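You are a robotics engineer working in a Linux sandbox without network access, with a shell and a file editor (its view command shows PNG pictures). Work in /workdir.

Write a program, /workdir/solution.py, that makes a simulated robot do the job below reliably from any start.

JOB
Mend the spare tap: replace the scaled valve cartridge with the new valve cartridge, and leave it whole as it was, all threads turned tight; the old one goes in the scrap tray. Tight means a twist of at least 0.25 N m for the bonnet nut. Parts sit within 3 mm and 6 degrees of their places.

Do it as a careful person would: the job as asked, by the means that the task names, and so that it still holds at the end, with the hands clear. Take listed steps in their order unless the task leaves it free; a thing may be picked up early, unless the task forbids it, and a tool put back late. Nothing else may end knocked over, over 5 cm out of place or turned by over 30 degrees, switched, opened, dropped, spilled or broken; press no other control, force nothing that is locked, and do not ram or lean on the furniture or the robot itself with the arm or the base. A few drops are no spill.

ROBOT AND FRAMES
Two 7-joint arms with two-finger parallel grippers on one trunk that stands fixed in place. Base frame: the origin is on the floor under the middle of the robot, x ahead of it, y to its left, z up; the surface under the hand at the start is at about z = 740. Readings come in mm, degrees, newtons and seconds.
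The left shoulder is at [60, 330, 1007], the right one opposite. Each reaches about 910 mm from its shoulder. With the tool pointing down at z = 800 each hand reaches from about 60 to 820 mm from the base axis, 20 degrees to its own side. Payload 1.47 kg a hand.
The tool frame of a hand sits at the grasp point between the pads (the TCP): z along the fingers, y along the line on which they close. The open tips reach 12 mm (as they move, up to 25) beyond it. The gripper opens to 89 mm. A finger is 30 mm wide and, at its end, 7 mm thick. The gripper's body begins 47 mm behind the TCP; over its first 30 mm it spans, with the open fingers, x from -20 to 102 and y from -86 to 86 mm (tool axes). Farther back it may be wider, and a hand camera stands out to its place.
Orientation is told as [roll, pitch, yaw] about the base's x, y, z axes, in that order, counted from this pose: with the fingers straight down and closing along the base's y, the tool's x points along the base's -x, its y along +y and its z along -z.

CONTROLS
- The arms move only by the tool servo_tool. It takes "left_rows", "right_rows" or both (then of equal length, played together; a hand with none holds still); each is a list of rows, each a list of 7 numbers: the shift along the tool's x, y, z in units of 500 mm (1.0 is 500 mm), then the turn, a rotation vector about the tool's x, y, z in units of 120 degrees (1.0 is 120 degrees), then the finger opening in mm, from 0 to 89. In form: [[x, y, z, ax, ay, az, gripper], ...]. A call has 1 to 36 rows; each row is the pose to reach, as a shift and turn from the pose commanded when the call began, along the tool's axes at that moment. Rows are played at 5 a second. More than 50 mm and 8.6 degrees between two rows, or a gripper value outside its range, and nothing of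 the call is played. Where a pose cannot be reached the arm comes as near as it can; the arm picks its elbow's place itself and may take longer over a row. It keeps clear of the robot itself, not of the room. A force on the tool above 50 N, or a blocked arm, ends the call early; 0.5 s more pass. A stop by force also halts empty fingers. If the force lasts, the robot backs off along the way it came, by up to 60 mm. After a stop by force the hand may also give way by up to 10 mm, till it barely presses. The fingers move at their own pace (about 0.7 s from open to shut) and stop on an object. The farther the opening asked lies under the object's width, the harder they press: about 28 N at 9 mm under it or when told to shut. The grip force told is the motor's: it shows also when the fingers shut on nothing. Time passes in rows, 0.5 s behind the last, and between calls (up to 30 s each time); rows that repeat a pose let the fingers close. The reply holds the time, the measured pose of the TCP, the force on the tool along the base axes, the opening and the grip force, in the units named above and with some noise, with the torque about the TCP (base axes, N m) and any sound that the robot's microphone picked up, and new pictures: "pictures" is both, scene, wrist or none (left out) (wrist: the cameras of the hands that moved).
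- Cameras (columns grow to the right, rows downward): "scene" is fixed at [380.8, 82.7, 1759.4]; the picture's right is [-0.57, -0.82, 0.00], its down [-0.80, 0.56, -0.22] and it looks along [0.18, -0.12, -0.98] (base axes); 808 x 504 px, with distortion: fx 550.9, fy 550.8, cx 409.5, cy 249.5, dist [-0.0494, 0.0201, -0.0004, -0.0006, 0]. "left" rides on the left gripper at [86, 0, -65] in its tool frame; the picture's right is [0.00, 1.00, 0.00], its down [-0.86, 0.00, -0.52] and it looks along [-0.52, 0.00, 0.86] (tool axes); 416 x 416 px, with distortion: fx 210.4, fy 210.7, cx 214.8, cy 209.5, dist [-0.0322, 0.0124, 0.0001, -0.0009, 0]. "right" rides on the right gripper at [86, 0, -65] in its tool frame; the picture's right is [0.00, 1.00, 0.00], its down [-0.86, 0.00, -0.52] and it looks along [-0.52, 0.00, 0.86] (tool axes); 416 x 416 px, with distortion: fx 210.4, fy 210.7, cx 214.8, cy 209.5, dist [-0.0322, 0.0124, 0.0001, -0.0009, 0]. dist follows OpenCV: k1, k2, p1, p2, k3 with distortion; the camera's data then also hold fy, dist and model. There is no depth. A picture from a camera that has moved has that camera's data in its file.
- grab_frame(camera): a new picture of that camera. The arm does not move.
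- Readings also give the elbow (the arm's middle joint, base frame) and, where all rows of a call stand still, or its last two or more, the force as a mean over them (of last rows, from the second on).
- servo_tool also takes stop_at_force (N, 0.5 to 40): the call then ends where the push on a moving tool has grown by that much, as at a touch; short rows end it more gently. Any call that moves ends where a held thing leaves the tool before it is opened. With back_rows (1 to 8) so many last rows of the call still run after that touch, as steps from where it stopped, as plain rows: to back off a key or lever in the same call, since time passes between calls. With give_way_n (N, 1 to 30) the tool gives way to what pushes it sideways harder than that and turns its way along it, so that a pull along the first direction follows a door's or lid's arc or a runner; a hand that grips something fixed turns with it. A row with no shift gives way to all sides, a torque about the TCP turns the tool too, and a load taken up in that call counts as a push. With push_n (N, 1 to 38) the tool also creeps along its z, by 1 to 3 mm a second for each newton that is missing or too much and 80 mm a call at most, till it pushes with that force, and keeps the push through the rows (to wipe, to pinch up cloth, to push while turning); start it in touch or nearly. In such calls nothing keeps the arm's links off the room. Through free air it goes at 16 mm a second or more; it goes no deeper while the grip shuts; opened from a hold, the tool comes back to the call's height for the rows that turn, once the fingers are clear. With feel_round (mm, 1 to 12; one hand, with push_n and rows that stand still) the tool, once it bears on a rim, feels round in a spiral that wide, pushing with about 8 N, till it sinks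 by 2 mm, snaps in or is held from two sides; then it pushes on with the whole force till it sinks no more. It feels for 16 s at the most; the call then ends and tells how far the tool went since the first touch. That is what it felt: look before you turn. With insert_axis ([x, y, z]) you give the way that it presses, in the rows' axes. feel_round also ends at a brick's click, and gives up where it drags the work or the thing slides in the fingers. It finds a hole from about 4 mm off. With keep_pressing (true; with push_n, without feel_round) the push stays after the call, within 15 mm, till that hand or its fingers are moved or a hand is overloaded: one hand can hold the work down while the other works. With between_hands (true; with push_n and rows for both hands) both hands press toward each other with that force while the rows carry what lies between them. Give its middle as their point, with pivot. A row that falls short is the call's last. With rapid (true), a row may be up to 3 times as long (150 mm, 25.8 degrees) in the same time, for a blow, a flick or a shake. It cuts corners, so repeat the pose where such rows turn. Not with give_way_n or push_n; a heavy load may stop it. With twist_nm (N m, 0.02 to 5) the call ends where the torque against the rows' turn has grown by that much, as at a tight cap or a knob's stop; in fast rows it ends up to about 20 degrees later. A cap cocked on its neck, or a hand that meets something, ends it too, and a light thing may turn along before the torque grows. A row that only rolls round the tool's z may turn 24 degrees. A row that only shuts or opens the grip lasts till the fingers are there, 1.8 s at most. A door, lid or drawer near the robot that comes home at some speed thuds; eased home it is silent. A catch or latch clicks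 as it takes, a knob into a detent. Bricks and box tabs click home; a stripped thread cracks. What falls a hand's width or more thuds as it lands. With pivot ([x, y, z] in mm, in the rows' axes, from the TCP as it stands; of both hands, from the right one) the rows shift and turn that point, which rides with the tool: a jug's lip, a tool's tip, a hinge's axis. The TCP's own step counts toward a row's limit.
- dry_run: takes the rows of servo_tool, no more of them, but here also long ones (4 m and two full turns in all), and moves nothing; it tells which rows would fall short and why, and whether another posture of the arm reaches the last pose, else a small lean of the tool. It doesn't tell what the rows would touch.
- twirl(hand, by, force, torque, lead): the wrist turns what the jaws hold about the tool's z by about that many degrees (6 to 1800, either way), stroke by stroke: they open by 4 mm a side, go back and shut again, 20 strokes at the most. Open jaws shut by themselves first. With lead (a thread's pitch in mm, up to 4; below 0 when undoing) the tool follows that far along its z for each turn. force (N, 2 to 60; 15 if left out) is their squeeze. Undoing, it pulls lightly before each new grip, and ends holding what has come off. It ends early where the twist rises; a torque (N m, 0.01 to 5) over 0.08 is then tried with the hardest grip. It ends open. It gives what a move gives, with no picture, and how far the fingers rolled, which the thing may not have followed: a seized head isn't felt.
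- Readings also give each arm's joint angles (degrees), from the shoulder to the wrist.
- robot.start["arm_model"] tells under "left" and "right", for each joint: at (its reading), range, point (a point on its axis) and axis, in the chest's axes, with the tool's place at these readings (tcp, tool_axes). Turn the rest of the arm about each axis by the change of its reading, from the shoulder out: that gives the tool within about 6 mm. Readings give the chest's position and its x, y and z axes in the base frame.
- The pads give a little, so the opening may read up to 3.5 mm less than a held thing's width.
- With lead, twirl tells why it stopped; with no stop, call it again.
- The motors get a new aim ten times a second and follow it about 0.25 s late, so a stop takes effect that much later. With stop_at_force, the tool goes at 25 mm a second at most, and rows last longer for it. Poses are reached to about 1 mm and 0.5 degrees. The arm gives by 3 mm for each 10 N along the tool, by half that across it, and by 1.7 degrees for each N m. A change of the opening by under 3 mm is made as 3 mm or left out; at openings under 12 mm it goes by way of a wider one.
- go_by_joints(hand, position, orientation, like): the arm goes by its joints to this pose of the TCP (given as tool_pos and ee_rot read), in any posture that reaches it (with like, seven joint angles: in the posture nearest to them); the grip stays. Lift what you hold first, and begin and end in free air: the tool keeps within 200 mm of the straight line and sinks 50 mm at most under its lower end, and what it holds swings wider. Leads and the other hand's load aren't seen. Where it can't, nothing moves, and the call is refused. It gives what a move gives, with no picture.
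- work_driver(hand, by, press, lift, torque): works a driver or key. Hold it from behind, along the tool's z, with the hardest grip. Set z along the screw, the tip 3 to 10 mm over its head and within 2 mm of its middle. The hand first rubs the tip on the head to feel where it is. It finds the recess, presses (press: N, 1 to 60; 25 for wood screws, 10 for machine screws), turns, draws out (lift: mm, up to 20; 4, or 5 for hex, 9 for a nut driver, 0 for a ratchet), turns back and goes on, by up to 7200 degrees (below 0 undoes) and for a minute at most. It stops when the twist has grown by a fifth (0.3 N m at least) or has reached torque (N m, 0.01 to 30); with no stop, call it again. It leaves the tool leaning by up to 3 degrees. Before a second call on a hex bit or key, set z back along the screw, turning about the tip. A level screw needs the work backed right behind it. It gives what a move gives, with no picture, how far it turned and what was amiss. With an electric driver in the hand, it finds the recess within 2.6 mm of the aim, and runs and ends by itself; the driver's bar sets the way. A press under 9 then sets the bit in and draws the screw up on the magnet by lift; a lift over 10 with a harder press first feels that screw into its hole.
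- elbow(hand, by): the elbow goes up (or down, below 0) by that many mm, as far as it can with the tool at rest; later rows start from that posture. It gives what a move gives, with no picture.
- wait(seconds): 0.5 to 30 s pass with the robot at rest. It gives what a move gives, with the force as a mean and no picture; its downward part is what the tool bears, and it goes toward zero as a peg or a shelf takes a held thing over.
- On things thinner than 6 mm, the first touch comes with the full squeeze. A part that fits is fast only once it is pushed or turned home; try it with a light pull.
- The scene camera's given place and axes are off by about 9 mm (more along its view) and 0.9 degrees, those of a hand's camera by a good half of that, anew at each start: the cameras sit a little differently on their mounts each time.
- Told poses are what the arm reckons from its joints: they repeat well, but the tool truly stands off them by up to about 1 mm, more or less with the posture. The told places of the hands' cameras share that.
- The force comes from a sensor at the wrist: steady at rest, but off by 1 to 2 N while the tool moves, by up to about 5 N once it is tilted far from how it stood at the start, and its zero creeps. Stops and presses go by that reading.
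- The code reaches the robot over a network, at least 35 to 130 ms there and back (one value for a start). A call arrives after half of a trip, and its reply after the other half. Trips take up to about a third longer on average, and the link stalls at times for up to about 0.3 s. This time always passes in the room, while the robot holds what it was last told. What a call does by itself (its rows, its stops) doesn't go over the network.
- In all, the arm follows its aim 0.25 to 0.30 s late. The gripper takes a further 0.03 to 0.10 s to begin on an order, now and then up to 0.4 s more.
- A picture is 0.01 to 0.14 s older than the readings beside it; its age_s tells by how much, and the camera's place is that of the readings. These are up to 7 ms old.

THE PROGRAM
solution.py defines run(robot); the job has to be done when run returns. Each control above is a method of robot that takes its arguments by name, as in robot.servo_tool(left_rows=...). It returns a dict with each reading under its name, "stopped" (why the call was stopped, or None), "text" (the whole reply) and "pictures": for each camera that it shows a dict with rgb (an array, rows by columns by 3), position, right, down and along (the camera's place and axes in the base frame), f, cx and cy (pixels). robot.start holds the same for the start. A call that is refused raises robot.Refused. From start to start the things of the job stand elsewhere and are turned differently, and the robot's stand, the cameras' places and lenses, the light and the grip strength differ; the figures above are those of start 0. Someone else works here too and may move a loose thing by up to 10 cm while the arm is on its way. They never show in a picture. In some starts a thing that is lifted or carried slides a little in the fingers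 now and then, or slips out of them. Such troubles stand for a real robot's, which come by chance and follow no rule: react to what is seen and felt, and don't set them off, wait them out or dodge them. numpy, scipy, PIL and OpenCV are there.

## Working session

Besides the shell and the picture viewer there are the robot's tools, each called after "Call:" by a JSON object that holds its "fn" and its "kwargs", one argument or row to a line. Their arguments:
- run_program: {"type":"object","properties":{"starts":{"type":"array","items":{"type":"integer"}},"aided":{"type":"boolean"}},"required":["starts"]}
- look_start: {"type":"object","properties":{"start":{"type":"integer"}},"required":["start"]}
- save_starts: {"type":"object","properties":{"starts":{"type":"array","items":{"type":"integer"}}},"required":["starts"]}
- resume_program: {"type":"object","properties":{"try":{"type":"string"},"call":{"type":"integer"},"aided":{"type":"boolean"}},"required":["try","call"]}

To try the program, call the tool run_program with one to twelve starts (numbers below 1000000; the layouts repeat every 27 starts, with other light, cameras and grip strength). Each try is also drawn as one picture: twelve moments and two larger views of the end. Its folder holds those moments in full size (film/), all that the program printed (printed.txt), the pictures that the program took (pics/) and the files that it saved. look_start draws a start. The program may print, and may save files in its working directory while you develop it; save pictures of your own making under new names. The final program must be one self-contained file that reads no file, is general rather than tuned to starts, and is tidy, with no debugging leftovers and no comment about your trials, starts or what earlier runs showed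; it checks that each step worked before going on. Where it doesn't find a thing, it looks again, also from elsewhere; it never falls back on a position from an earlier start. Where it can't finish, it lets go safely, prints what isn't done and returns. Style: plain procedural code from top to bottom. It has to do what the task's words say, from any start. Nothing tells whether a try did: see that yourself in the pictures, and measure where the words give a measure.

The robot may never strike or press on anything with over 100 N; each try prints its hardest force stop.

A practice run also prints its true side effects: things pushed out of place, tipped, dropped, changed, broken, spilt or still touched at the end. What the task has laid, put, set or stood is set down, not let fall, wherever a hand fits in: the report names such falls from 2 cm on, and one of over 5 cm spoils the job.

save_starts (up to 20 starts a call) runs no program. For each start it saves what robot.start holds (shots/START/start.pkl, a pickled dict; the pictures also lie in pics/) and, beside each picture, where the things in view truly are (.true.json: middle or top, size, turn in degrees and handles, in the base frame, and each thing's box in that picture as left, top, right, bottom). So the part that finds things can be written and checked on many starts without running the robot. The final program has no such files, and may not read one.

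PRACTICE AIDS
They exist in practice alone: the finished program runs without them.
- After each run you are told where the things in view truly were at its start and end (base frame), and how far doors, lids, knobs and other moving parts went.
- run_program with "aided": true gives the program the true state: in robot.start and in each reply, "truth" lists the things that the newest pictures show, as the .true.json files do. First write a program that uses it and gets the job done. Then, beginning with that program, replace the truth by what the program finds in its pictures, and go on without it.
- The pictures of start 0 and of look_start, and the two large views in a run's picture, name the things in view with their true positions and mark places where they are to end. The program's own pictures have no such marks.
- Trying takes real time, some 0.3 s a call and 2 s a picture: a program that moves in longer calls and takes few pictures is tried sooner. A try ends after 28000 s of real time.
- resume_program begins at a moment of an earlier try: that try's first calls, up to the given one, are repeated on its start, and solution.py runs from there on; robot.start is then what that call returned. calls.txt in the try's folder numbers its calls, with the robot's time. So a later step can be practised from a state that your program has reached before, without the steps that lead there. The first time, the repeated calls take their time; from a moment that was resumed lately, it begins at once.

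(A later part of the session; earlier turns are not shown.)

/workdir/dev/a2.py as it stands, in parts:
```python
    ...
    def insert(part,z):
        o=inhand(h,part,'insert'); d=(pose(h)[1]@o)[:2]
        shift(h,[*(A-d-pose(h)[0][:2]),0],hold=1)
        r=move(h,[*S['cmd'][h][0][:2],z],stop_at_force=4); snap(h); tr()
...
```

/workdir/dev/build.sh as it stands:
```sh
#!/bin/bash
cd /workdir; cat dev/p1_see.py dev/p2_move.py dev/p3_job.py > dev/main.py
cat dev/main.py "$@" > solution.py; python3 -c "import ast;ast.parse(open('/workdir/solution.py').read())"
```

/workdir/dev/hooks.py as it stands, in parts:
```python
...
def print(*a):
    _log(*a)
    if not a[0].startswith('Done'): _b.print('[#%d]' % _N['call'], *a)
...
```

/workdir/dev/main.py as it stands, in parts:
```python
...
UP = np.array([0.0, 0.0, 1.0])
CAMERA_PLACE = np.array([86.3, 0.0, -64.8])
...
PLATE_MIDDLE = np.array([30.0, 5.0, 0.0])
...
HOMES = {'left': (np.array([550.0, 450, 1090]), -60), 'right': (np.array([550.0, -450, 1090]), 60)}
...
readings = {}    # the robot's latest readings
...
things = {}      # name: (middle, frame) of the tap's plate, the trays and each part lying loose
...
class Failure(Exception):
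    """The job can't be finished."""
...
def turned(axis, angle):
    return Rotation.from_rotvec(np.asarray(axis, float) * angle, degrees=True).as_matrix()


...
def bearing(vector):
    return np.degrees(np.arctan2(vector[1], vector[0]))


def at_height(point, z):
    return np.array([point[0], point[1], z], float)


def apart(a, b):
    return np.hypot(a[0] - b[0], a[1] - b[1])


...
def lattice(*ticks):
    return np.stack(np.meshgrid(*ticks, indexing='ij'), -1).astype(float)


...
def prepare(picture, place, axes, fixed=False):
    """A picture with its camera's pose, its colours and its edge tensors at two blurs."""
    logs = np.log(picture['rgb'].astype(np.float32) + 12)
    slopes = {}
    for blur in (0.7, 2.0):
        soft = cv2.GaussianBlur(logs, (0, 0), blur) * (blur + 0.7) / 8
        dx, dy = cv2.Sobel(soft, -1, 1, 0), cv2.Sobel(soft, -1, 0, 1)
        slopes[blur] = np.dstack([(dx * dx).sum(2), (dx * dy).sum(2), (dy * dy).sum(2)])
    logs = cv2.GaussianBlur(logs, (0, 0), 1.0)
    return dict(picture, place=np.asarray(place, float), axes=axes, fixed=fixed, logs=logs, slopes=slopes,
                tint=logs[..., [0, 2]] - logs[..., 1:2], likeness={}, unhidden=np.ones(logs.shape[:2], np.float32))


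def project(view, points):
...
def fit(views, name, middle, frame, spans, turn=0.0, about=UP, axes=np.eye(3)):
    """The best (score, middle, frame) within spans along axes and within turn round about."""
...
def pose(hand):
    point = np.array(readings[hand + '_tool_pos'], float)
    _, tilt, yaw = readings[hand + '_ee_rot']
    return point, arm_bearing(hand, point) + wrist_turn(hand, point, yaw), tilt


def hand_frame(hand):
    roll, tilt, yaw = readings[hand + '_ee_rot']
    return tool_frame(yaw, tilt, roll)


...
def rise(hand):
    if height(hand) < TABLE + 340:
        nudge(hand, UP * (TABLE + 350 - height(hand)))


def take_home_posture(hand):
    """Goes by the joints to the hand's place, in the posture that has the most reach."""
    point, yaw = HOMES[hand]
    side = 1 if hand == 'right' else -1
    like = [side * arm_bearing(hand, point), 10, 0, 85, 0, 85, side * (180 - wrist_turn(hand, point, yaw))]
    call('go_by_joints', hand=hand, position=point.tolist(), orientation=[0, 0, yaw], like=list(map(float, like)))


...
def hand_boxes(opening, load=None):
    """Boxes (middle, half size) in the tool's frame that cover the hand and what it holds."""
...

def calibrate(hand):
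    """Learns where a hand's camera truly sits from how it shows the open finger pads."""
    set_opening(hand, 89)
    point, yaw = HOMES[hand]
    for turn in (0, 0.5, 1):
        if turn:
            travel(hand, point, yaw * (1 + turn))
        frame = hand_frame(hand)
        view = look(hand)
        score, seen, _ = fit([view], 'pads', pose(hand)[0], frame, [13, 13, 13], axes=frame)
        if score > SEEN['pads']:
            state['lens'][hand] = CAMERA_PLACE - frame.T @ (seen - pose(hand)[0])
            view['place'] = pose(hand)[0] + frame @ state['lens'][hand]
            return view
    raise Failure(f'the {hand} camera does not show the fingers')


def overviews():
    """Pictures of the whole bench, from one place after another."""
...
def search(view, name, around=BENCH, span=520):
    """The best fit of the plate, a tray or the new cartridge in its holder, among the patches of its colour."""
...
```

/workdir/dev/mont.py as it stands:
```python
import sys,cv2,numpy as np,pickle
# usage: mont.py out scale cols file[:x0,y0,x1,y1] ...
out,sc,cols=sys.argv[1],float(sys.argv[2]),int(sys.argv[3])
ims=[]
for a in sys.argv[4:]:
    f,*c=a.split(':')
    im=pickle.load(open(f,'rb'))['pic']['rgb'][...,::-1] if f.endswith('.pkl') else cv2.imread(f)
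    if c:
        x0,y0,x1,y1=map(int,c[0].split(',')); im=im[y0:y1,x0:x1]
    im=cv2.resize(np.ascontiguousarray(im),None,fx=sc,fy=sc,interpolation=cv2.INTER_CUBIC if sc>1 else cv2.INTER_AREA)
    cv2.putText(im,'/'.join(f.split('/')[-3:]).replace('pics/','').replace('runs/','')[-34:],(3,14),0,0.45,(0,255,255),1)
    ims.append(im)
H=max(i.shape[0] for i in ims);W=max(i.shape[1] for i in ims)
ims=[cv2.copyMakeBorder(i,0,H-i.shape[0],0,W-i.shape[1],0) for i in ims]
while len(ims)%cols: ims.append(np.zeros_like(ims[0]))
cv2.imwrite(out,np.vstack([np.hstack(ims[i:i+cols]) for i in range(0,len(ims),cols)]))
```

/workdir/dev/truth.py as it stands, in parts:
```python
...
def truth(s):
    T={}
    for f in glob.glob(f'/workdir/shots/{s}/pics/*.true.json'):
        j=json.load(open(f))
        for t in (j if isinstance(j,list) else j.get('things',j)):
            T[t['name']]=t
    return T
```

View /workdir/view/m327.png

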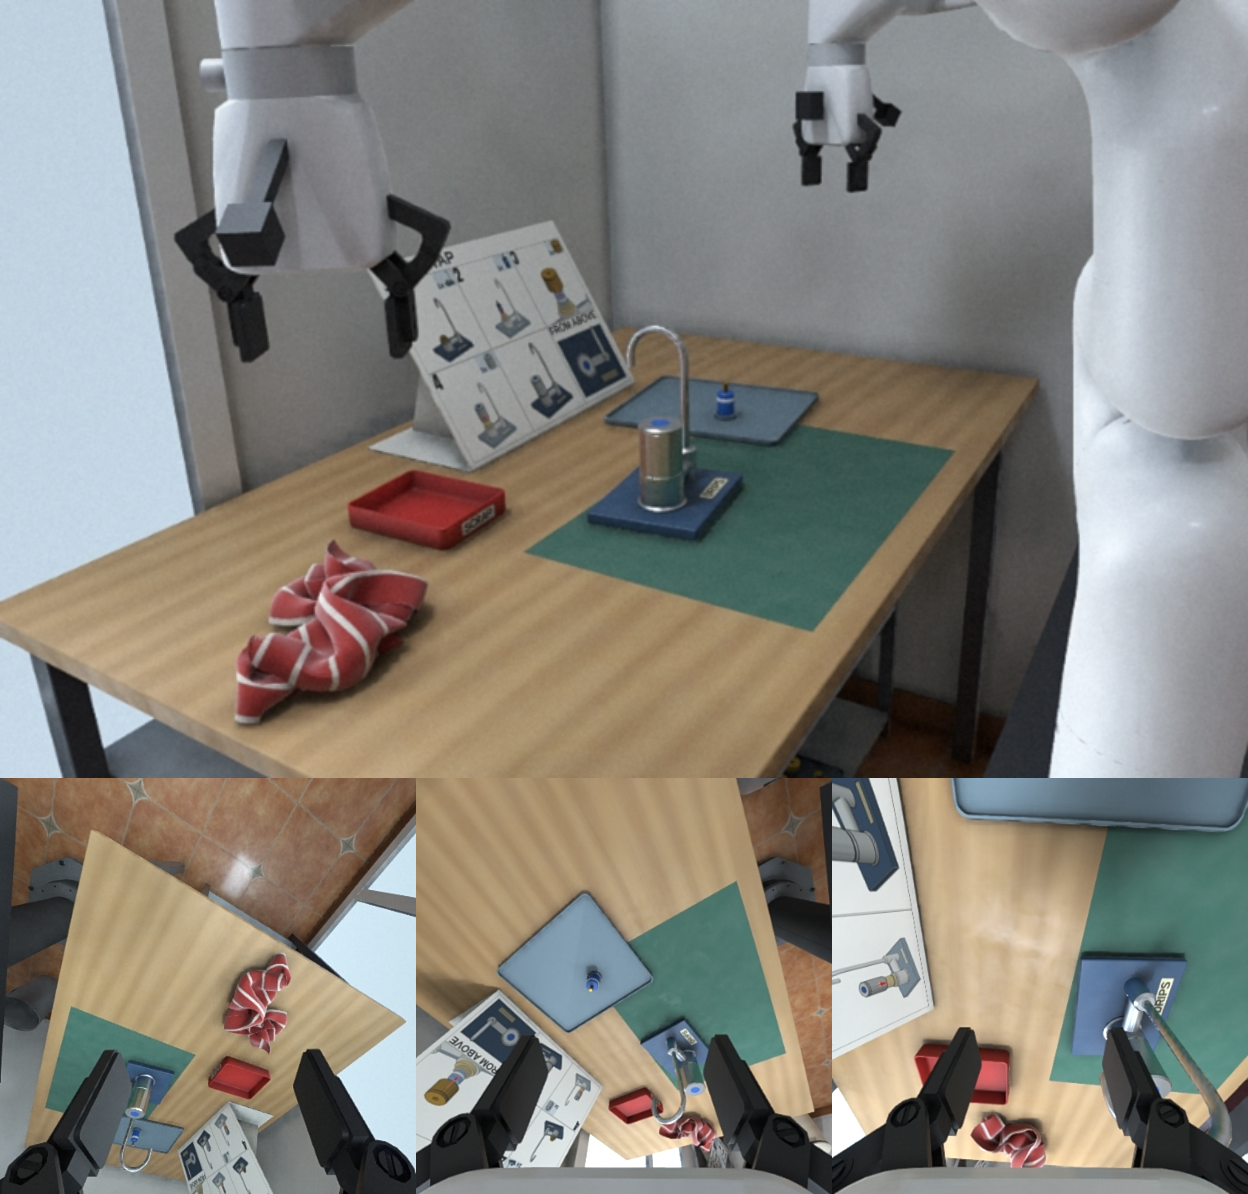

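```bash
cd /workdir; cat > dev/b2.py <<'EOF'
import sys,glob,json,pickle,re; sys.path.insert(0,'/workdir/dev')
import main as M
from main import *
np.set_printoptions(suppress=True,precision=2,linewidth=200)
def load(f):
    j=json.load(open(f[:-4]+'.json')); p=dict(j,rgb=cv2.imread(f)[...,::-1].copy())
    return prepare(p,p['position'],np.stack([p['right'],p['down'],p['along']],1),fixed='scene' in f)
if __name__=='__main__':
  dirs=sys.argv[1:]
  for d in dirs:
    f=[x for x in sorted(glob.glob(d+'/pics/*scene.png')) if '000_' not in x][0]
    v=load(f); s,m,F=search(v,'plate')
    o=[]
    for G in (F,turned(UP,180)@F):
        h=fit([v],'head',at_height(m-G@PLATE_MIDDLE,827),np.eye(3),[8,8,0])[0]
        pl=fit([v],'plate',m,G,[3,3,0],2)[0]
        o.append((round(bearing(G[:,0])),round(h,2),round(pl,2)))
    o.sort()
    print(d[5:],'cam',np.array(v['place']).astype(int),'%.2f'%s,m[:2],o,'HEADMARGIN %.2f PLATEMARGIN %.2f'%(o[0][1]-o[1][1],o[0][2]-o[1][2]))
EOF
python3 dev/b2.py runs/048_start* runs/049_start* runs/047_start* runs/042_start*
```

```text
048_start324 cam [ 362    4 1759] 1.62 [467.01   4.01] [(-127, 1.64, 1.62), (53, 0.62, 1.43)] HEADMARGIN 1.02 PLATEMARGIN 0.19
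048_start325 cam [ 406  -41 1742] 1.72 [ 662.79 -145.7 ] [(-108, 1.7, 1.72), (72, 0.59, 1.54)] HEADMARGIN 1.11 PLATEMARGIN 0.18
048_start326 cam [ 373 -337 1728] 1.44 [ 695.26 -279.69] [(-132, 1.73, 1.44), (48, 0.46, 1.28)] HEADMARGIN 1.27 PLATEMARGIN 0.16
048_start327 cam [  55  871 1263] 1.17 [ 604.72 -112.04] [(-81, 0.37, 1.17), (99, 0.7, 1.11)] HEADMARGIN -0.33 PLATEMARGIN 0.06
048_start328 cam [ 195 -135 2017] 1.66 [603.69 -43.53] [(-75, 1.64, 1.66), (105, 0.44, 1.52)] HEADMARGIN 1.20 PLATEMARGIN 0.14
048_start329 cam [ 343  -99 2098] 1.59 [ 552.74 -101.93] [(-49, 1.64, 1.59), (131, 0.32, 1.41)] HEADMARGIN 1.32 PLATEMARGIN 0.18
048_start330 cam [ 372   56 1716] 1.72 [ 695.72 -129.71] [(-82, 1.63, 1.72), (98, 0.52, 1.56)] HEADMARGIN 1.11 PLATEMARGIN 0.16
048_start331 cam [ 413 -396 1731] 1.43 [ 541.44 -147.91] [(-91, 1.2, 1.43), (89, 0.39, 1.28)] HEADMARGIN 0.81 PLATEMARGIN 0.15
049_start332 cam [ 346 -253 1697] 1.61 [ 651.33 -169.42] [(-106, 1.62, 1.61), (74, 0.53, 1.45)] HEADMARGIN 1.09 PLATEMARGIN 0.16
049_start333 cam [ 437  545 1411] 0.49 [1119.87  329.17] [(-91, 0.01, 0.49), (89, 0.08, 0.51)] HEADMARGIN -0.07 PLATEMARGIN -0.02
049_start334 cam [ 408 -385 1707] 1.33 [ 683.11 -183.85] [(-114, 1.26, 1.33), (66, 0.36, 1.15)] HEADMARGIN 0.90 PLATEMARGIN 0.18
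049_start335 cam [ 344  108 1711] 1.56 [675.47  33.83] [(-108, 1.76, 1.56), (72, 0.48, 1.4)] HEADMARGIN 1.28 PLATEMARGIN 0.16
049_start336 cam [ 439 -194 1721] 1.53 [650.34 -90.1 ] [(-79, 1.31, 1.53), (101, 0.52, 1.35)] HEADMARGIN 0.79 PLATEMARGIN 0.18
049_start337 cam [ 360  -12 1698] 1.59 [600.22 -62.43] [(-95, 1.7, 1.59), (85, 0.51, 1.42)] HEADMARGIN 1.19 PLATEMARGIN 0.17
049_start338 cam [ 524 -150 1737] 1.56 [671.27 -58.68] [(-62, 1.36, 1.56), (118, 0.52, 1.4)] HEADMARGIN 0.84 PLATEMARGIN 0.16
047_start312 cam [ 303   50 1675] 1.57 [624.52 -30.94] [(-89, 1.43, 1.57), (91, 0.38, 1.43)] HEADMARGIN 1.05 PLATEMARGIN 0.14
047_start313 cam [ 403  -78 1698] 1.67 [657.28  21.17] [(-95, 1.67, 1.67), (85, 0.39, 1.48)] HEADMARGIN 1.28 PLATEMARGIN 0.19
047_start314 cam [ 380   -8 1711] 1.74 [685.45 -51.14] [(-104, 1.7, 1.74), (76, 0.49, 1.6)] HEADMARGIN 1.21 PLATEMARGIN 0.14
047_start315 cam [ 444 -248 1718] 1.60 [ 600.6  -170.13] [(-74, 1.5, 1.6), (106, 0.55, 1.45)] HEADMARGIN 0.95 PLATEMARGIN 0.15
047_start316 cam [ 303  -64 2066] 1.54 [582.57  -0.36] [(-102, 1.49, 1.54), (78, 0.53, 1.39)] HEADMARGIN 0.96 PLATEMARGIN 0.15
047_start317 cam [ 422 -185 1673] 1.21 [610.75  76.59] [(-92, 0.91, 1.21), (88, 0.36, 1.06)] HEADMARGIN 0.55 PLATEMARGIN 0.15
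047_start318 cam [ 437  -90 1737] 1.62 [ 620.24 -131.79] [(-104, 1.76, 1.62), (76, 0.54, 1.46)] HEADMARGIN 1.22 PLATEMARGIN 0.16
047_start319 cam [ 456  244 1699] 1.75 [624.07  -1.01] [(-66, 1.48, 1.75), (114, 0.43, 1.55)] HEADMARGIN 1.05 PLATEMARGIN 0.20
047_start320 cam [ 430 -134 1732] 1.57 [ 600.96 -187.42] [(-41, 1.75, 1.57), (139, 0.42, 1.38)] HEADMARGIN 1.33 PLATEMARGIN 0.19
047_start321 cam [ 439 -163 1721] 1.66 [ 672.54 -141.15] [(-101, 1.66, 1.66), (79, 0.55, 1.47)] HEADMARGIN 1.11 PLATEMARGIN 0.19
047_start322 cam [ 298   29 1696] 1.58 [515.02 -14.55] [(-85, 1.65, 1.58), (95, 0.52, 1.4)] HEADMARGIN 1.13 PLATEMARGIN 0.18
047_start323 cam [ 348  251 1721] 1.68 [549.13  -4.92] [(-56, 1.7, 1.68), (124, 0.37, 1.49)] HEADMARGIN 1.33 PLATEMARGIN 0.19
042_start300 cam [ 356  -55 1752] 1.66 [624.28 -87.98] [(-83, 1.63, 1.66), (97, 0.51, 1.51)] HEADMARGIN 1.12 PLATEMARGIN 0.15
042_start301 cam [ 312  614 1365] 1.55 [603.43 -25.7 ] [(-74, 1.44, 1.55), (106, 0.37, 1.37)] HEADMARGIN 1.07 PLATEMARGIN 0.18
042_start302 cam [ 424  -64 1758] 1.50 [ 601.96 -103.72] [(-49, 1.66, 1.5), (131, 0.43, 1.31)] HEADMARGIN 1.23 PLATEMARGIN 0.19
042_start303 cam [ 420  -72 1763] 1.66 [ 684.33 -114.85] [(-81, 1.73, 1.66), (99, 0.52, 1.49)] HEADMARGIN 1.21 PLATEMARGIN 0.17
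042_start304 cam [ 343  428 1492] 1.45 [ 559.77 -177.8 ] [(-90, 1.5, 1.45), (90, 0.42, 1.32)] HEADMARGIN 1.08 PLATEMARGIN 0.13
042_start305 cam [ 484 -250 1731] 1.37 [ 633.55 -136.81] [(-105, 1.26, 1.37), (75, 0.42, 1.19)] HEADMARGIN 0.84 PLATEMARGIN 0.18
042_start306 cam [ 444   -4 1706] 1.52 [605.13 -30.28] [(-141, 1.66, 1.52), (39, 0.64, 1.37)] HEADMARGIN 1.02 PLATEMARGIN 0.15
042_start307 cam [ 337 -208 1706] 1.54 [ 697.48 -171.65] [(-114, 1.76, 1.54), (66, 0.47, 1.38)] HEADMARGIN 1.29 PLATEMARGIN 0.16
042_start308 cam [ 443   42 1761] 1.62 [658.06  37.29] [(-108, 1.76, 1.62), (72, 0.5, 1.45)] HEADMARGIN 1.26 PLATEMARGIN 0.17
042_start309 cam [ 205 -635 1352] 1.36 [667.03 -87.15] [(-77, 1.63, 1.36), (103, 0.35, 1.24)] HEADMARGIN 1.28 PLATEMARGIN 0.12
042_start310 cam [ 448   59 1726] 1.71 [588.13 -95.5 ] [(-96, 1.75, 1.71), (84, 0.39, 1.55)] HEADMARGIN 1.36 PLATEMARGIN 0.16
042_start311 cam [ 533  223 1673] 1.73 [679.28 -74.8 ] [(-62, 1.52, 1.73), (118, 0.42, 1.54)] HEADMARGIN 1.10 PLATEMARGIN 0.19
```

Call:
{"fn": "save_starts", "kwargs": {
  "starts": [1000,1001,1002,1003,1004,1005,1006,1007,1008,1009,1010,1011,1012,1013,1014,1015,1016,1017,1018,1019]
}}

```text
shots/1000: start.pkl, pics/000_scene.true.json, pics/000_right.true.json, pics/000_left.true.json
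shots/1001: start.pkl, pics/000_scene.true.json, pics/000_right.true.json, pics/000_left.true.json
shots/1002: start.pkl, pics/000_scene.true.json, pics/000_right.true.json, pics/000_left.true.json
shots/1003: start.pkl, pics/000_scene.true.json, pics/000_right.true.json, pics/000_left.true.json
shots/1004: start.pkl, pics/000_scene.true.json, pics/000_right.true.json, pics/000_left.true.json
shots/1005: start.pkl, pics/000_scene.true.json, pics/000_right.true.json, pics/000_left.true.json
shots/1006: start.pkl, pics/000_scene.true.json, pics/000_right.true.json, pics/000_left.true.json
shots/1007: start.pkl, pics/000_scene.true.json, pics/000_right.true.json, pics/000_left.true.json
shots/1008: start.pkl, pics/000_scene.true.json, pics/000_right.true.json, pics/000_left.true.json
shots/1009: start.pkl, pics/000_scene.true.json, pics/000_right.true.json, pics/000_left.true.json
shots/1010: start.pkl, pics/000_scene.true.json, pics/000_right.true.json, pics/000_left.true.json
shots/1011: start.pkl, pics/000_scene.true.json, pics/000_right.true.json, pics/000_left.true.json
shots/1012: start.pkl, pics/000_scene.true.json, pics/000_right.true.json, pics/000_left.true.json
shots/1013: start.pkl, pics/000_scene.true.json, pics/000_right.true.json, pics/000_left.true.json
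shots/1014: start.pkl, pics/000_scene.true.json, pics/000_right.true.json, pics/000_left.true.json
shots/1015: start.pkl, pics/000_scene.true.json, pics/000_right.true.json, pics/000_left.true.json
shots/1016: start.pkl, pics/000_scene.true.json, pics/000_right.true.json, pics/000_left.true.json
shots/1017: start.pkl, pics/000_scene.true.json, pics/000_right.true.json, pics/000_left.true.json
shots/1018: start.pkl, pics/000_scene.true.json, pics/000_right.true.json, pics/000_left.true.json
shots/1019: start.pkl, pics/000_scene.true.json, pics/000_right.true.json, pics/000_left.true.json
```

Call:
{"fn": "save_starts", "kwargs": {
  "starts": [1020,1021,1022,1023,1024,1025,1026,1027,1028,1029,1030,1031,1032,1033,1034,1035,1036,1037,1038,1039]
}}

```text
shots/1020: start.pkl, pics/000_scene.true.json, pics/000_right.true.json, pics/000_left.true.json
shots/1021: start.pkl, pics/000_scene.true.json, pics/000_right.true.json, pics/000_left.true.json
shots/1022: start.pkl, pics/000_scene.true.json, pics/000_right.true.json, pics/000_left.true.json
shots/1023: start.pkl, pics/000_scene.true.json, pics/000_right.true.json, pics/000_left.true.json
shots/1024: start.pkl, pics/000_scene.true.json, pics/000_right.true.json, pics/000_left.true.json
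shots/1025: start.pkl, pics/000_scene.true.json, pics/000_right.true.json, pics/000_left.true.json
shots/1026: start.pkl, pics/000_scene.true.json, pics/000_right.true.json, pics/000_left.true.json
shots/1027: start.pkl, pics/000_scene.true.json, pics/000_right.true.json, pics/000_left.true.json
shots/1028: start.pkl, pics/000_scene.true.json, pics/000_right.true.json, pics/000_left.true.json
shots/1029: start.pkl, pics/000_scene.true.json, pics/000_right.true.json, pics/000_left.true.json
shots/1030: start.pkl, pics/000_scene.true.json, pics/000_right.true.json, pics/000_left.true.json
shots/1031: start.pkl, pics/000_scene.true.json, pics/000_right.true.json, pics/000_left.true.json
shots/1032: start.pkl, pics/000_scene.true.json, pics/000_right.true.json, pics/000_left.true.json
shots/1033: start.pkl, pics/000_scene.true.json, pics/000_right.true.json, pics/000_left.true.json
shots/1034: start.pkl, pics/000_scene.true.json, pics/000_right.true.json, pics/000_left.true.json
shots/1035: start.pkl, pics/000_scene.true.json, pics/000_right.true.json, pics/000_left.true.json
shots/1036: start.pkl, pics/000_scene.true.json, pics/000_right.true.json, pics/000_left.true.json
shots/1037: start.pkl, pics/000_scene.true.json, pics/000_right.true.json, pics/000_left.true.json
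shots/1038: start.pkl, pics/000_scene.true.json, pics/000_right.true.json, pics/000_left.true.json
shots/1039: start.pkl, pics/000_scene.true.json, pics/000_right.true.json, pics/000_left.true.json
```

Call:
{"fn": "save_starts", "kwargs": {
  "starts": [1040,1041,1042,1043,1044,1045,1046,1047,1048,1049,1050,1051,1052,1053,1054,1055,1056,1057,1058,1059]
}}

```text
shots/1040: start.pkl, pics/000_scene.true.json, pics/000_right.true.json, pics/000_left.true.json
shots/1041: start.pkl, pics/000_scene.true.json, pics/000_right.true.json, pics/000_left.true.json
shots/1042: start.pkl, pics/000_scene.true.json, pics/000_right.true.json, pics/000_left.true.json
shots/1043: start.pkl, pics/000_scene.true.json, pics/000_right.true.json, pics/000_left.true.json
shots/1044: start.pkl, pics/000_scene.true.json, pics/000_right.true.json, pics/000_left.true.json
shots/1045: start.pkl, pics/000_scene.true.json, pics/000_right.true.json, pics/000_left.true.json
shots/1046: start.pkl, pics/000_scene.true.json, pics/000_right.true.json, pics/000_left.true.json
shots/1047: start.pkl, pics/000_scene.true.json, pics/000_right.true.json, pics/000_left.true.json
shots/1048: start.pkl, pics/000_scene.true.json, pics/000_right.true.json, pics/000_left.true.json
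shots/1049: start.pkl, pics/000_scene.true.json, pics/000_right.true.json, pics/000_left.true.json
shots/1050: start.pkl, pics/000_scene.true.json, pics/000_right.true.json, pics/000_left.true.json
shots/1051: start.pkl, pics/000_scene.true.json, pics/000_right.true.json, pics/000_left.true.json
shots/1052: start.pkl, pics/000_scene.true.json, pics/000_right.true.json, pics/000_left.true.json
shots/1053: start.pkl, pics/000_scene.true.json, pics/000_right.true.json, pics/000_left.true.json
shots/1054: start.pkl, pics/000_scene.true.json, pics/000_right.true.json, pics/000_left.true.json
shots/1055: start.pkl, pics/000_scene.true.json, pics/000_right.true.json, pics/000_left.true.json
shots/1056: start.pkl, pics/000_scene.true.json, pics/000_right.true.json, pics/000_left.true.json
shots/1057: start.pkl, pics/000_scene.true.json, pics/000_right.true.json, pics/000_left.true.json
shots/1058: start.pkl, pics/000_scene.true.json, pics/000_right.true.json, pics/000_left.true.json
shots/1059: start.pkl, pics/000_scene.true.json, pics/000_right.true.json, pics/000_left.true.json
```

Call:
{"fn": "save_starts", "kwargs": {
  "starts": [1060,1061,1062,1063,1064,1065,1066,1067,1068,1069,1070,1071,1072,1073,1074,1075,1076,1077,1078,1079]
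}}

```text
shots/1060: start.pkl, pics/000_scene.true.json, pics/000_right.true.json, pics/000_left.true.json
shots/1061: start.pkl, pics/000_scene.true.json, pics/000_right.true.json, pics/000_left.true.json
shots/1062: start.pkl, pics/000_scene.true.json, pics/000_right.true.json, pics/000_left.true.json
shots/1063: start.pkl, pics/000_scene.true.json, pics/000_right.true.json, pics/000_left.true.json
shots/1064: start.pkl, pics/000_scene.true.json, pics/000_right.true.json, pics/000_left.true.json
shots/1065: start.pkl, pics/000_scene.true.json, pics/000_right.true.json, pics/000_left.true.json
shots/1066: start.pkl, pics/000_scene.true.json, pics/000_right.true.json, pics/000_left.true.json
shots/1067: start.pkl, pics/000_scene.true.json, pics/000_right.true.json, pics/000_left.true.json
shots/1068: start.pkl, pics/000_scene.true.json, pics/000_right.true.json, pics/000_left.true.json
shots/1069: start.pkl, pics/000_scene.true.json, pics/000_right.true.json, pics/000_left.true.json
shots/1070: start.pkl, pics/000_scene.true.json, pics/000_right.true.json, pics/000_left.true.json
shots/1071: start.pkl, pics/000_scene.true.json, pics/000_right.true.json, pics/000_left.true.json
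shots/1072: start.pkl, pics/000_scene.true.json, pics/000_right.true.json, pics/000_left.true.json
shots/1073: start.pkl, pics/000_scene.true.json, pics/000_right.true.json, pics/000_left.true.json
shots/1074: start.pkl, pics/000_scene.true.json, pics/000_right.true.json, pics/000_left.true.json
shots/1075: start.pkl, pics/000_scene.true.json, pics/000_right.true.json, pics/000_left.true.json
shots/1076: start.pkl, pics/000_scene.true.json, pics/000_right.true.json, pics/000_left.true.json
shots/1077: start.pkl, pics/000_scene.true.json, pics/000_right.true.json, pics/000_left.true.json
shots/1078: start.pkl, pics/000_scene.true.json, pics/000_right.true.json, pics/000_left.true.json
shots/1079: start.pkl, pics/000_scene.true.json, pics/000_right.true.json, pics/000_left.true.json
```

Call:
{"fn": "save_starts", "kwargs": {
  "starts": [1080,1081,1082,1083,1084,1085,1086,1087,1088,1089,1090,1091,1092,1093,1094,1095,1096,1097,1098,1099]
}}

```text
shots/1080: start.pkl, pics/000_scene.true.json, pics/000_right.true.json, pics/000_left.true.json
shots/1081: start.pkl, pics/000_scene.true.json, pics/000_right.true.json, pics/000_left.true.json
shots/1082: start.pkl, pics/000_scene.true.json, pics/000_right.true.json, pics/000_left.true.json
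shots/1083: start.pkl, pics/000_scene.true.json, pics/000_right.true.json, pics/000_left.true.json
shots/1084: start.pkl, pics/000_scene.true.json, pics/000_right.true.json, pics/000_left.true.json
shots/1085: start.pkl, pics/000_scene.true.json, pics/000_right.true.json, pics/000_left.true.json
shots/1086: start.pkl, pics/000_scene.true.json, pics/000_right.true.json, pics/000_left.true.json
shots/1087: start.pkl, pics/000_scene.true.json, pics/000_right.true.json, pics/000_left.true.json
shots/1088: start.pkl, pics/000_scene.true.json, pics/000_right.true.json, pics/000_left.true.json
shots/1089: start.pkl, pics/000_scene.true.json, pics/000_right.true.json, pics/000_left.true.json
shots/1090: start.pkl, pics/000_scene.true.json, pics/000_right.true.json, pics/000_left.true.json
shots/1091: start.pkl, pics/000_scene.true.json, pics/000_right.true.json, pics/000_left.true.json
shots/1092: start.pkl, pics/000_scene.true.json, pics/000_right.true.json, pics/000_left.true.json
shots/1093: start.pkl, pics/000_scene.true.json, pics/000_right.true.json, pics/000_left.true.json
shots/1094: start.pkl, pics/000_scene.true.json, pics/000_right.true.json, pics/000_left.true.json
shots/1095: start.pkl, pics/000_scene.true.json, pics/000_right.true.json, pics/000_left.true.json
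shots/1096: start.pkl, pics/000_scene.true.json, pics/000_right.true.json, pics/000_left.true.json
shots/1097: start.pkl, pics/000_scene.true.json, pics/000_right.true.json, pics/000_left.true.json
shots/1098: start.pkl, pics/000_scene.true.json, pics/000_right.true.json, pics/000_left.true.json
shots/1099: start.pkl, pics/000_scene.true.json, pics/000_right.true.json, pics/000_left.true.json
```

```bash
cd /workdir; cat dev/truth.py; ls runs/048_start329/pics/*.png | sed 's/.*\///' | tr '\n' ' '; nproc
```

```text
import json,glob
def truth(s):
    T={}
    for f in glob.glob(f'/workdir/shots/{s}/pics/*.true.json'):
        j=json.load(open(f))
        for t in (j if isinstance(j,list) else j.get('things',j)):
            T[t['name']]=t
    return T
000_left.png 000_right.png 000_scene.png 005_scene.png 006_left.png 007_right.png 012_right.png 015_right.png 034_right.png 038_right.png 040_right.png 125_right.png 128_right.png 130_right.png 159_right.png 168_left.png 172_left.png 178_left.png 191_scene.png 194_left.png 196_left.png 199_left.png 207_right.png 209_right.png 212_right.png 217_right.png 219_right.png 239_right.png 242_right.png 246_right.png 249_right.png 315_right.png 318_right.png 322_right.png 324_right.png 2
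```

```bash
cd /workdir; cat > dev/b3.py <<'EOF'
import sys,glob,json,pickle; sys.path.insert(0,'/workdir/dev')
import main as M
from main import *
from truth import truth
from multiprocessing import Pool
cv2.setNumThreads(1)
def full(s):
    T=truth(s%27)
    for k in range(1000,1100):
        if k%27==s%27:
            for n,t in truth(k).items(): T.setdefault(n,t)
    return T
def one(s):
    d=pickle.load(open(f'shots/{s}/start.pkl','rb')); T=full(s); p=d['pictures']['scene']
    v=prepare(p,p['position'],np.stack([p['right'],p['down'],p['along']],1),fixed=True)
    sc,m,F=search(v,'plate'); t=T['spare tap']
    h=hw=0; e=dy=999
    if F is not None:
        h,hw=(fit([v],'head',at_height(m-G@PLATE_MIDDLE,827),np.eye(3),[8,8,0])[0] for G in (F,turned(UP,180)@F))
        e=apart(m,t['centre']); dy=(bearing(F[:,0])-t['yaw']+180)%360-180
    things['plate']=at_height(t['centre'],752),turned(UP,t['yaw'])
    st,mt,_=search(v,'tray'); et=apart(mt,T['scrap']['top']) if mt is not None else 999
    sn,mn,_=search(v,'new'); en=apart(mn,T['new valve cartridge']['centre']) if mn is not None else 999
    return s,np.array(p['position']),sc,e,dy,h,hw,st,et,sn,en
if __name__=='__main__':
    R=Pool(2).map(one,list(range(27))+list(range(1000,1100)))
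    pickle.dump(R,open('dev/b3.pkl','wb'))
    for s,P,sc,e,dy,h,hw,st,et,sn,en in R:
        flag=[]
        if sc>1 and (e>30 or abs(dy)>5): flag.append('PLATE')
        if sc>1 and h<1: flag.append('headlow')
        if sc>1 and hw>h: flag.append('FLIP')
        if st>1.1 and et>35: flag.append('TRAY')
        if sn>1 and en>35: flag.append('NEW')
        if flag or P[2]<1500: print(s,P.astype(int),'plate %.2f e%.0f dy%.0f head %.2f/%.2f | tray %.2f e%.0f | new %.2f e%.0f'%(sc,e,dy,h,hw,st,et,sn,en),*flag)
    A=np.array([r[2:] for r in R]); print('seen',(A[:,0]>1).sum(),(A[:,5]>1.1).sum(),(A[:,7]>1).sum(),len(A),'max wrong-end head',A[(A[:,0]>1)&(abs(A[:,2])<20),4].max())
EOF
OMP_NUM_THREADS=1 OPENBLAS_NUM_THREADS=1 timeout 550 python3 dev/b3.py; P=runs/048_start329/pics; python3 dev/mont.py view/m329.png 0.9 4 $P/168_left.png $P/172_left.png $P/178_left.png $P/194_left.png $P/196_left.png $P/199_left.png $P/191_scene.png:200,44,616,460
```

```text
1 [ 488 -368 1733] plate 1.17 e5 dy-1 head 0.81/0.48 | tray 1.41 e7 | new 1.15 e3 headlow
1011 [ 418   92 1704] plate 1.68 e32 dy0 head 1.69/0.43 | tray 1.65 e27 | new 1.23 e38 PLATE NEW
1015 [ 311 -128 1666] plate 1.02 e32 dy-1 head 1.58/0.53 | tray 1.24 e21 | new 0.47 e296 PLATE
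1019 [ 438  668 1399] plate 1.42 e14 dy1 head 1.41/0.34 | tray 1.33 e1 | new 1.06 e30
1025 [  70  628 1249] plate 1.07 e68 dy-0 head 1.22/0.44 | tray 1.36 e54 | new 1.21 e105 PLATE TRAY NEW
1030 [ -76 1120 1776] plate 1.53 e39 dy0 head 1.38/0.34 | tray 1.38 e43 | new 1.04 e51 PLATE TRAY NEW
1054 [ 454 -208 1747] plate 1.63 e32 dy-1 head 1.73/0.52 | tray 1.41 e44 | new 1.41 e32 PLATE TRAY
1068 [ 440 -250 1685] plate 1.29 e18 dy1 head 0.98/0.40 | tray 1.49 e19 | new 1.11 e15 headlow
seen 126 125 121 127 max wrong-end head 0.6605860590934753
```

View /workdir/view/m329.png

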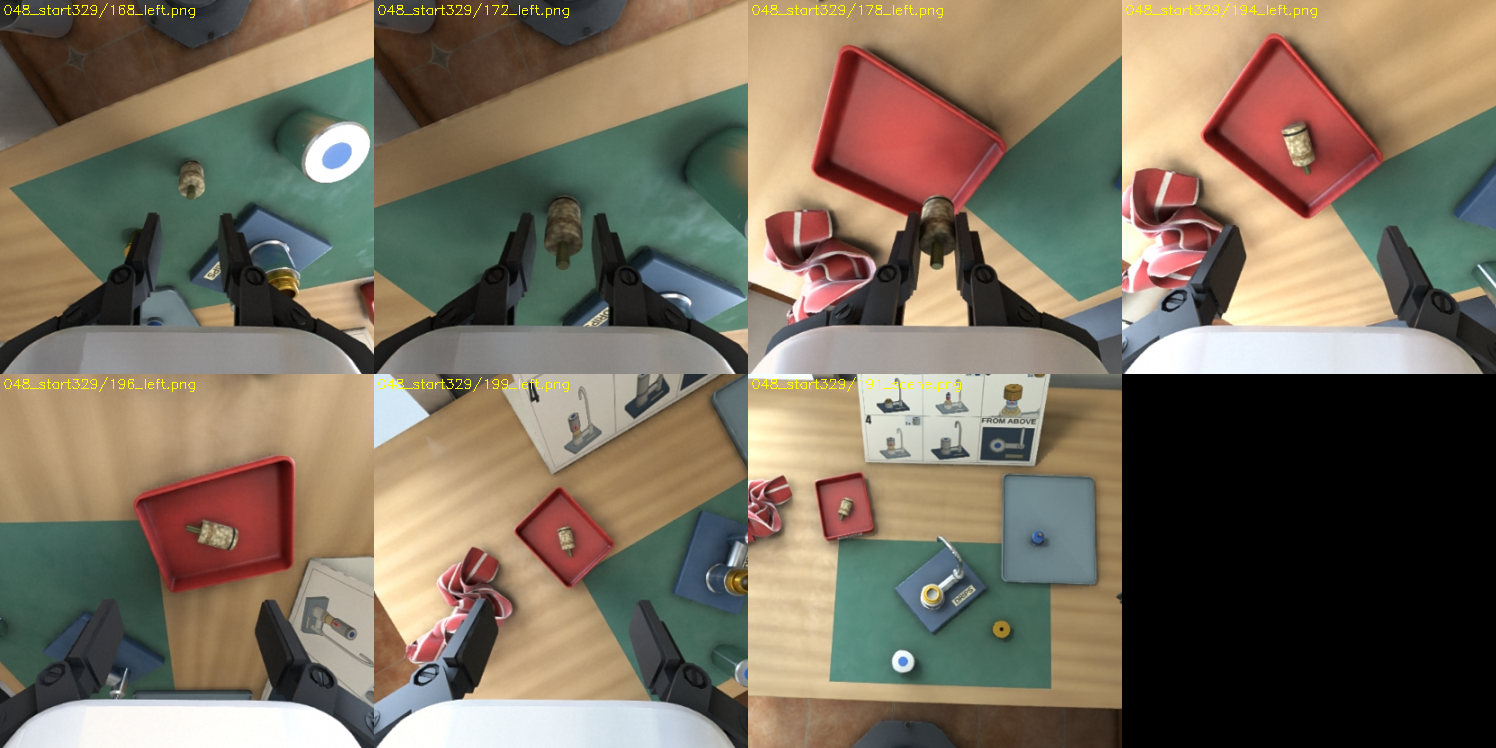

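```bash
cd /workdir; cat > dev/b4.py <<'EOF'
import sys,glob,json,pickle,re; sys.path.insert(0,'/workdir/dev')
import main as M
from main import *
from b3 import full
from multiprocessing import Pool
cv2.setNumThreads(1)
def load(f):
    d=pickle.load(open(f,'rb')); p=d['pic']; cam=d['camera']
    v=prepare(p,p['place'],p['axes'],fixed=cam=='scene')
    if cam!='scene':
        readings.update(d['r']); point,frame=pose(cam)[0],hand_frame(cam)
        for middle,half in hand_boxes(readings[cam+'_width'])[:3]:
            corners=point+(middle+half*lattice(*[(-1,1)]*3).reshape(-1,3))@frame.T
            cv2.fillConvexPoly(v['unhidden'],cv2.convexHull(project(v,corners).astype(np.int32)),0)
        if 'calibrate' in f:
            sc,seen,_=fit([v],'pads',point,frame,[13,13,13],axes=frame)
            v['place']=point+frame@(CAMERA_PLACE-frame.T@(seen-point))
    return v
def one(f):
    s=int(re.search(r'start(\d+)',f).group(1)); T=full(s); v=load(f); t=T['spare tap']
    sc,m,F=search(v,'plate'); h=hw=0; e=dy=999
    if F is not None:
        h,hw=(fit([v],'head',at_height(m-G@PLATE_MIDDLE,827),np.eye(3),[8,8,0])[0] for G in (F,turned(UP,180)@F))
        e=apart(m,t['centre']); dy=(bearing(F[:,0])-t['yaw']+180)%360-180
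    things['plate']=at_height(t['centre'],752),turned(UP,t['yaw'])
    st,mt,_=search(v,'tray'); et=apart(mt,T['scrap']['top']) if mt is not None else 999
    sn,mn,_=search(v,'new'); en=apart(mn,T['new valve cartridge']['centre']) if mn is not None else 999
    return f,sc,e,dy,h,hw,st,et,sn,en
if __name__=='__main__':
    for r in Pool(2).map(one,sys.argv[1:]):
        print(r[0][5:].replace('_survey','')[:34].ljust(34),'plate %.2f e%3.0f dy%4.0f head %.2f/%.2f | tray %.2f e%3.0f | new %.2f e%3.0f'%r[1:], 'OK' if r[1]>1 and r[4]>1 else '')
EOF
OMP_NUM_THREADS=1 OPENBLAS_NUM_THREADS=1 timeout 550 python3 dev/b4.py $(ls runs/03[01]*/*right_survey-calibrate.pkl) | cut -c1-120;  OMP_NUM_THREADS=1 OPENBLAS_NUM_THREADS=1 timeout 550 python3 dev/b4.py $(ls runs/031*/*left_survey-calibrate.pkl) | cut -c1-120
```

```text
030_start11/003_right-calibrate.pk plate 0.90 e318 dy  35 head 0.23/0.13 | tray 0.00 e116 | new 0.82 e  5 
030_start17/003_right-calibrate.pk plate 0.69 e319 dy-163 head 0.23/0.27 | tray 0.00 e136 | new 0.83 e 11 
030_start22/003_right-calibrate.pk plate 0.62 e357 dy-119 head 0.25/0.14 | tray 0.00 e145 | new 0.82 e 11 
030_start6/003_right-calibrate.pkl plate 1.23 e357 dy  86 head 0.54/0.35 | tray 0.00 e136 | new 0.93 e  5 
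031_start100/003_right-calibrate.p plate 0.66 e337 dy-162 head 0.46/0.47 | tray 0.00 e136 | new 0.83 e 12 
031_start101/003_right-calibrate.p plate 0.83 e343 dy 171 head 0.67/0.22 | tray 0.00 e119 | new 0.87 e  3 
031_start102/003_right-calibrate.p plate 0.99 e360 dy 115 head 0.32/0.27 | tray 0.00 e154 | new 0.85 e  5 
031_start103/003_right-calibrate.p plate 0.91 e353 dy-118 head 0.24/0.12 | tray 0.00 e127 | new 0.97 e 10 
031_start104/003_right-calibrate.p plate 1.14 e 13 dy  -1 head 1.42/0.47 | tray 0.00 e116 | new 0.89 e  9 OK
031_start105/003_right-calibrate.p plate 0.71 e307 dy-171 head 0.07/0.67 | tray 0.00 e132 | new 0.93 e  6 
031_start106/003_right-calibrate.p plate 0.75 e358 dy 166 head 0.12/0.27 | tray 0.00 e129 | new 0.75 e 22 
031_start107/003_right-calibrate.p plate 0.70 e353 dy 145 head 0.22/0.29 | tray 0.00 e148 | new 0.69 e 24 
031_start108/003_right-calibrate.p plate 0.93 e 10 dy  -3 head 0.28/0.34 | tray 0.00 e136 | new 0.92 e 11 
031_start109/003_right-calibrate.p plate 1.23 e395 dy 117 head 0.41/0.36 | tray 0.00 e145 | new 0.81 e  4 
031_start110/003_right-calibrate.p plate 1.39 e  2 dy  -1 head 0.82/0.49 | tray 0.00 e132 | new 1.23 e  3 
031_start111/003_right-calibrate.p plate 1.33 e465 dy -91 head 0.37/0.44 | tray 0.00 e127 | new 0.84 e  8 
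031_start100/002_left-calibrate.pk plate 0.10 e128 dy-151 head 0.35/0.40 | tray 0.79 e178 | new 0.89 e  6 
031_start101/002_left-calibrate.pk plate 0.56 e619 dy  -8 head 0.00/0.16 | tray 1.44 e  7 | new 0.68 e226 
031_start102/002_left-calibrate.pk plate 0.50 e696 dy  13 head 0.07/0.04 | tray 0.64 e257 | new 0.55 e135 
031_start103/002_left-calibrate.pk plate 0.58 e667 dy -25 head 0.00/0.00 | tray 0.73 e221 | new 0.75 e 10 
031_start104/002_left-calibrate.pk plate 0.00 e 91 dy-158 head 0.31/0.15 | tray 0.56 e265 | new 0.48 e 88 
031_start105/002_left-calibrate.pk plate 0.43 e650 dy   6 head 0.04/0.03 | tray 0.74 e167 | new 0.71 e 27 
031_start106/002_left-calibrate.pk plate 0.35 e 22 dy -14 head 0.23/0.24 | tray 1.23 e 16 | new 0.70 e  2 
031_start107/002_left-calibrate.pk plate 0.11 e 92 dy -39 head 0.23/0.22 | tray 0.60 e205 | new 0.39 e364 
031_start108/002_left-calibrate.pk plate 1.04 e 11 dy   4 head 0.21/0.33 | tray 0.87 e 20 | new 0.92 e  7 
031_start109/002_left-calibrate.pk plate 0.31 e712 dy  15 head 0.01/0.01 | tray 0.65 e229 | new 0.47 e135 
031_start110/002_left-calibrate.pk plate 0.42 e344 dy  32 head 0.22/0.25 | tray 0.55 e307 | new 0.66 e 10 
031_start111/002_left-calibrate.pk plate 0.35 e679 dy -16 head 0.03/0.15 | tray 0.65 e285 | new 0.62 e 12 
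```

```bash
cd /workdir; cat > dev/hooks_survey.py <<'EOF'

def _survey(_):
    for hand in HOMES:
        rise(hand)
    for hand in sorted(HOMES, key=lambda each: -abs(pose(each)[0][1])):
        take_home_posture(hand)
    for hand in HOMES:
        calibrate(hand)
    for view in overviews():
        pass
    raise Failure('end of the survey')
survey = _survey
EOF
dev/build.sh dev/hooks.py dev/hooks_survey.py
```

```text
(no output)
```

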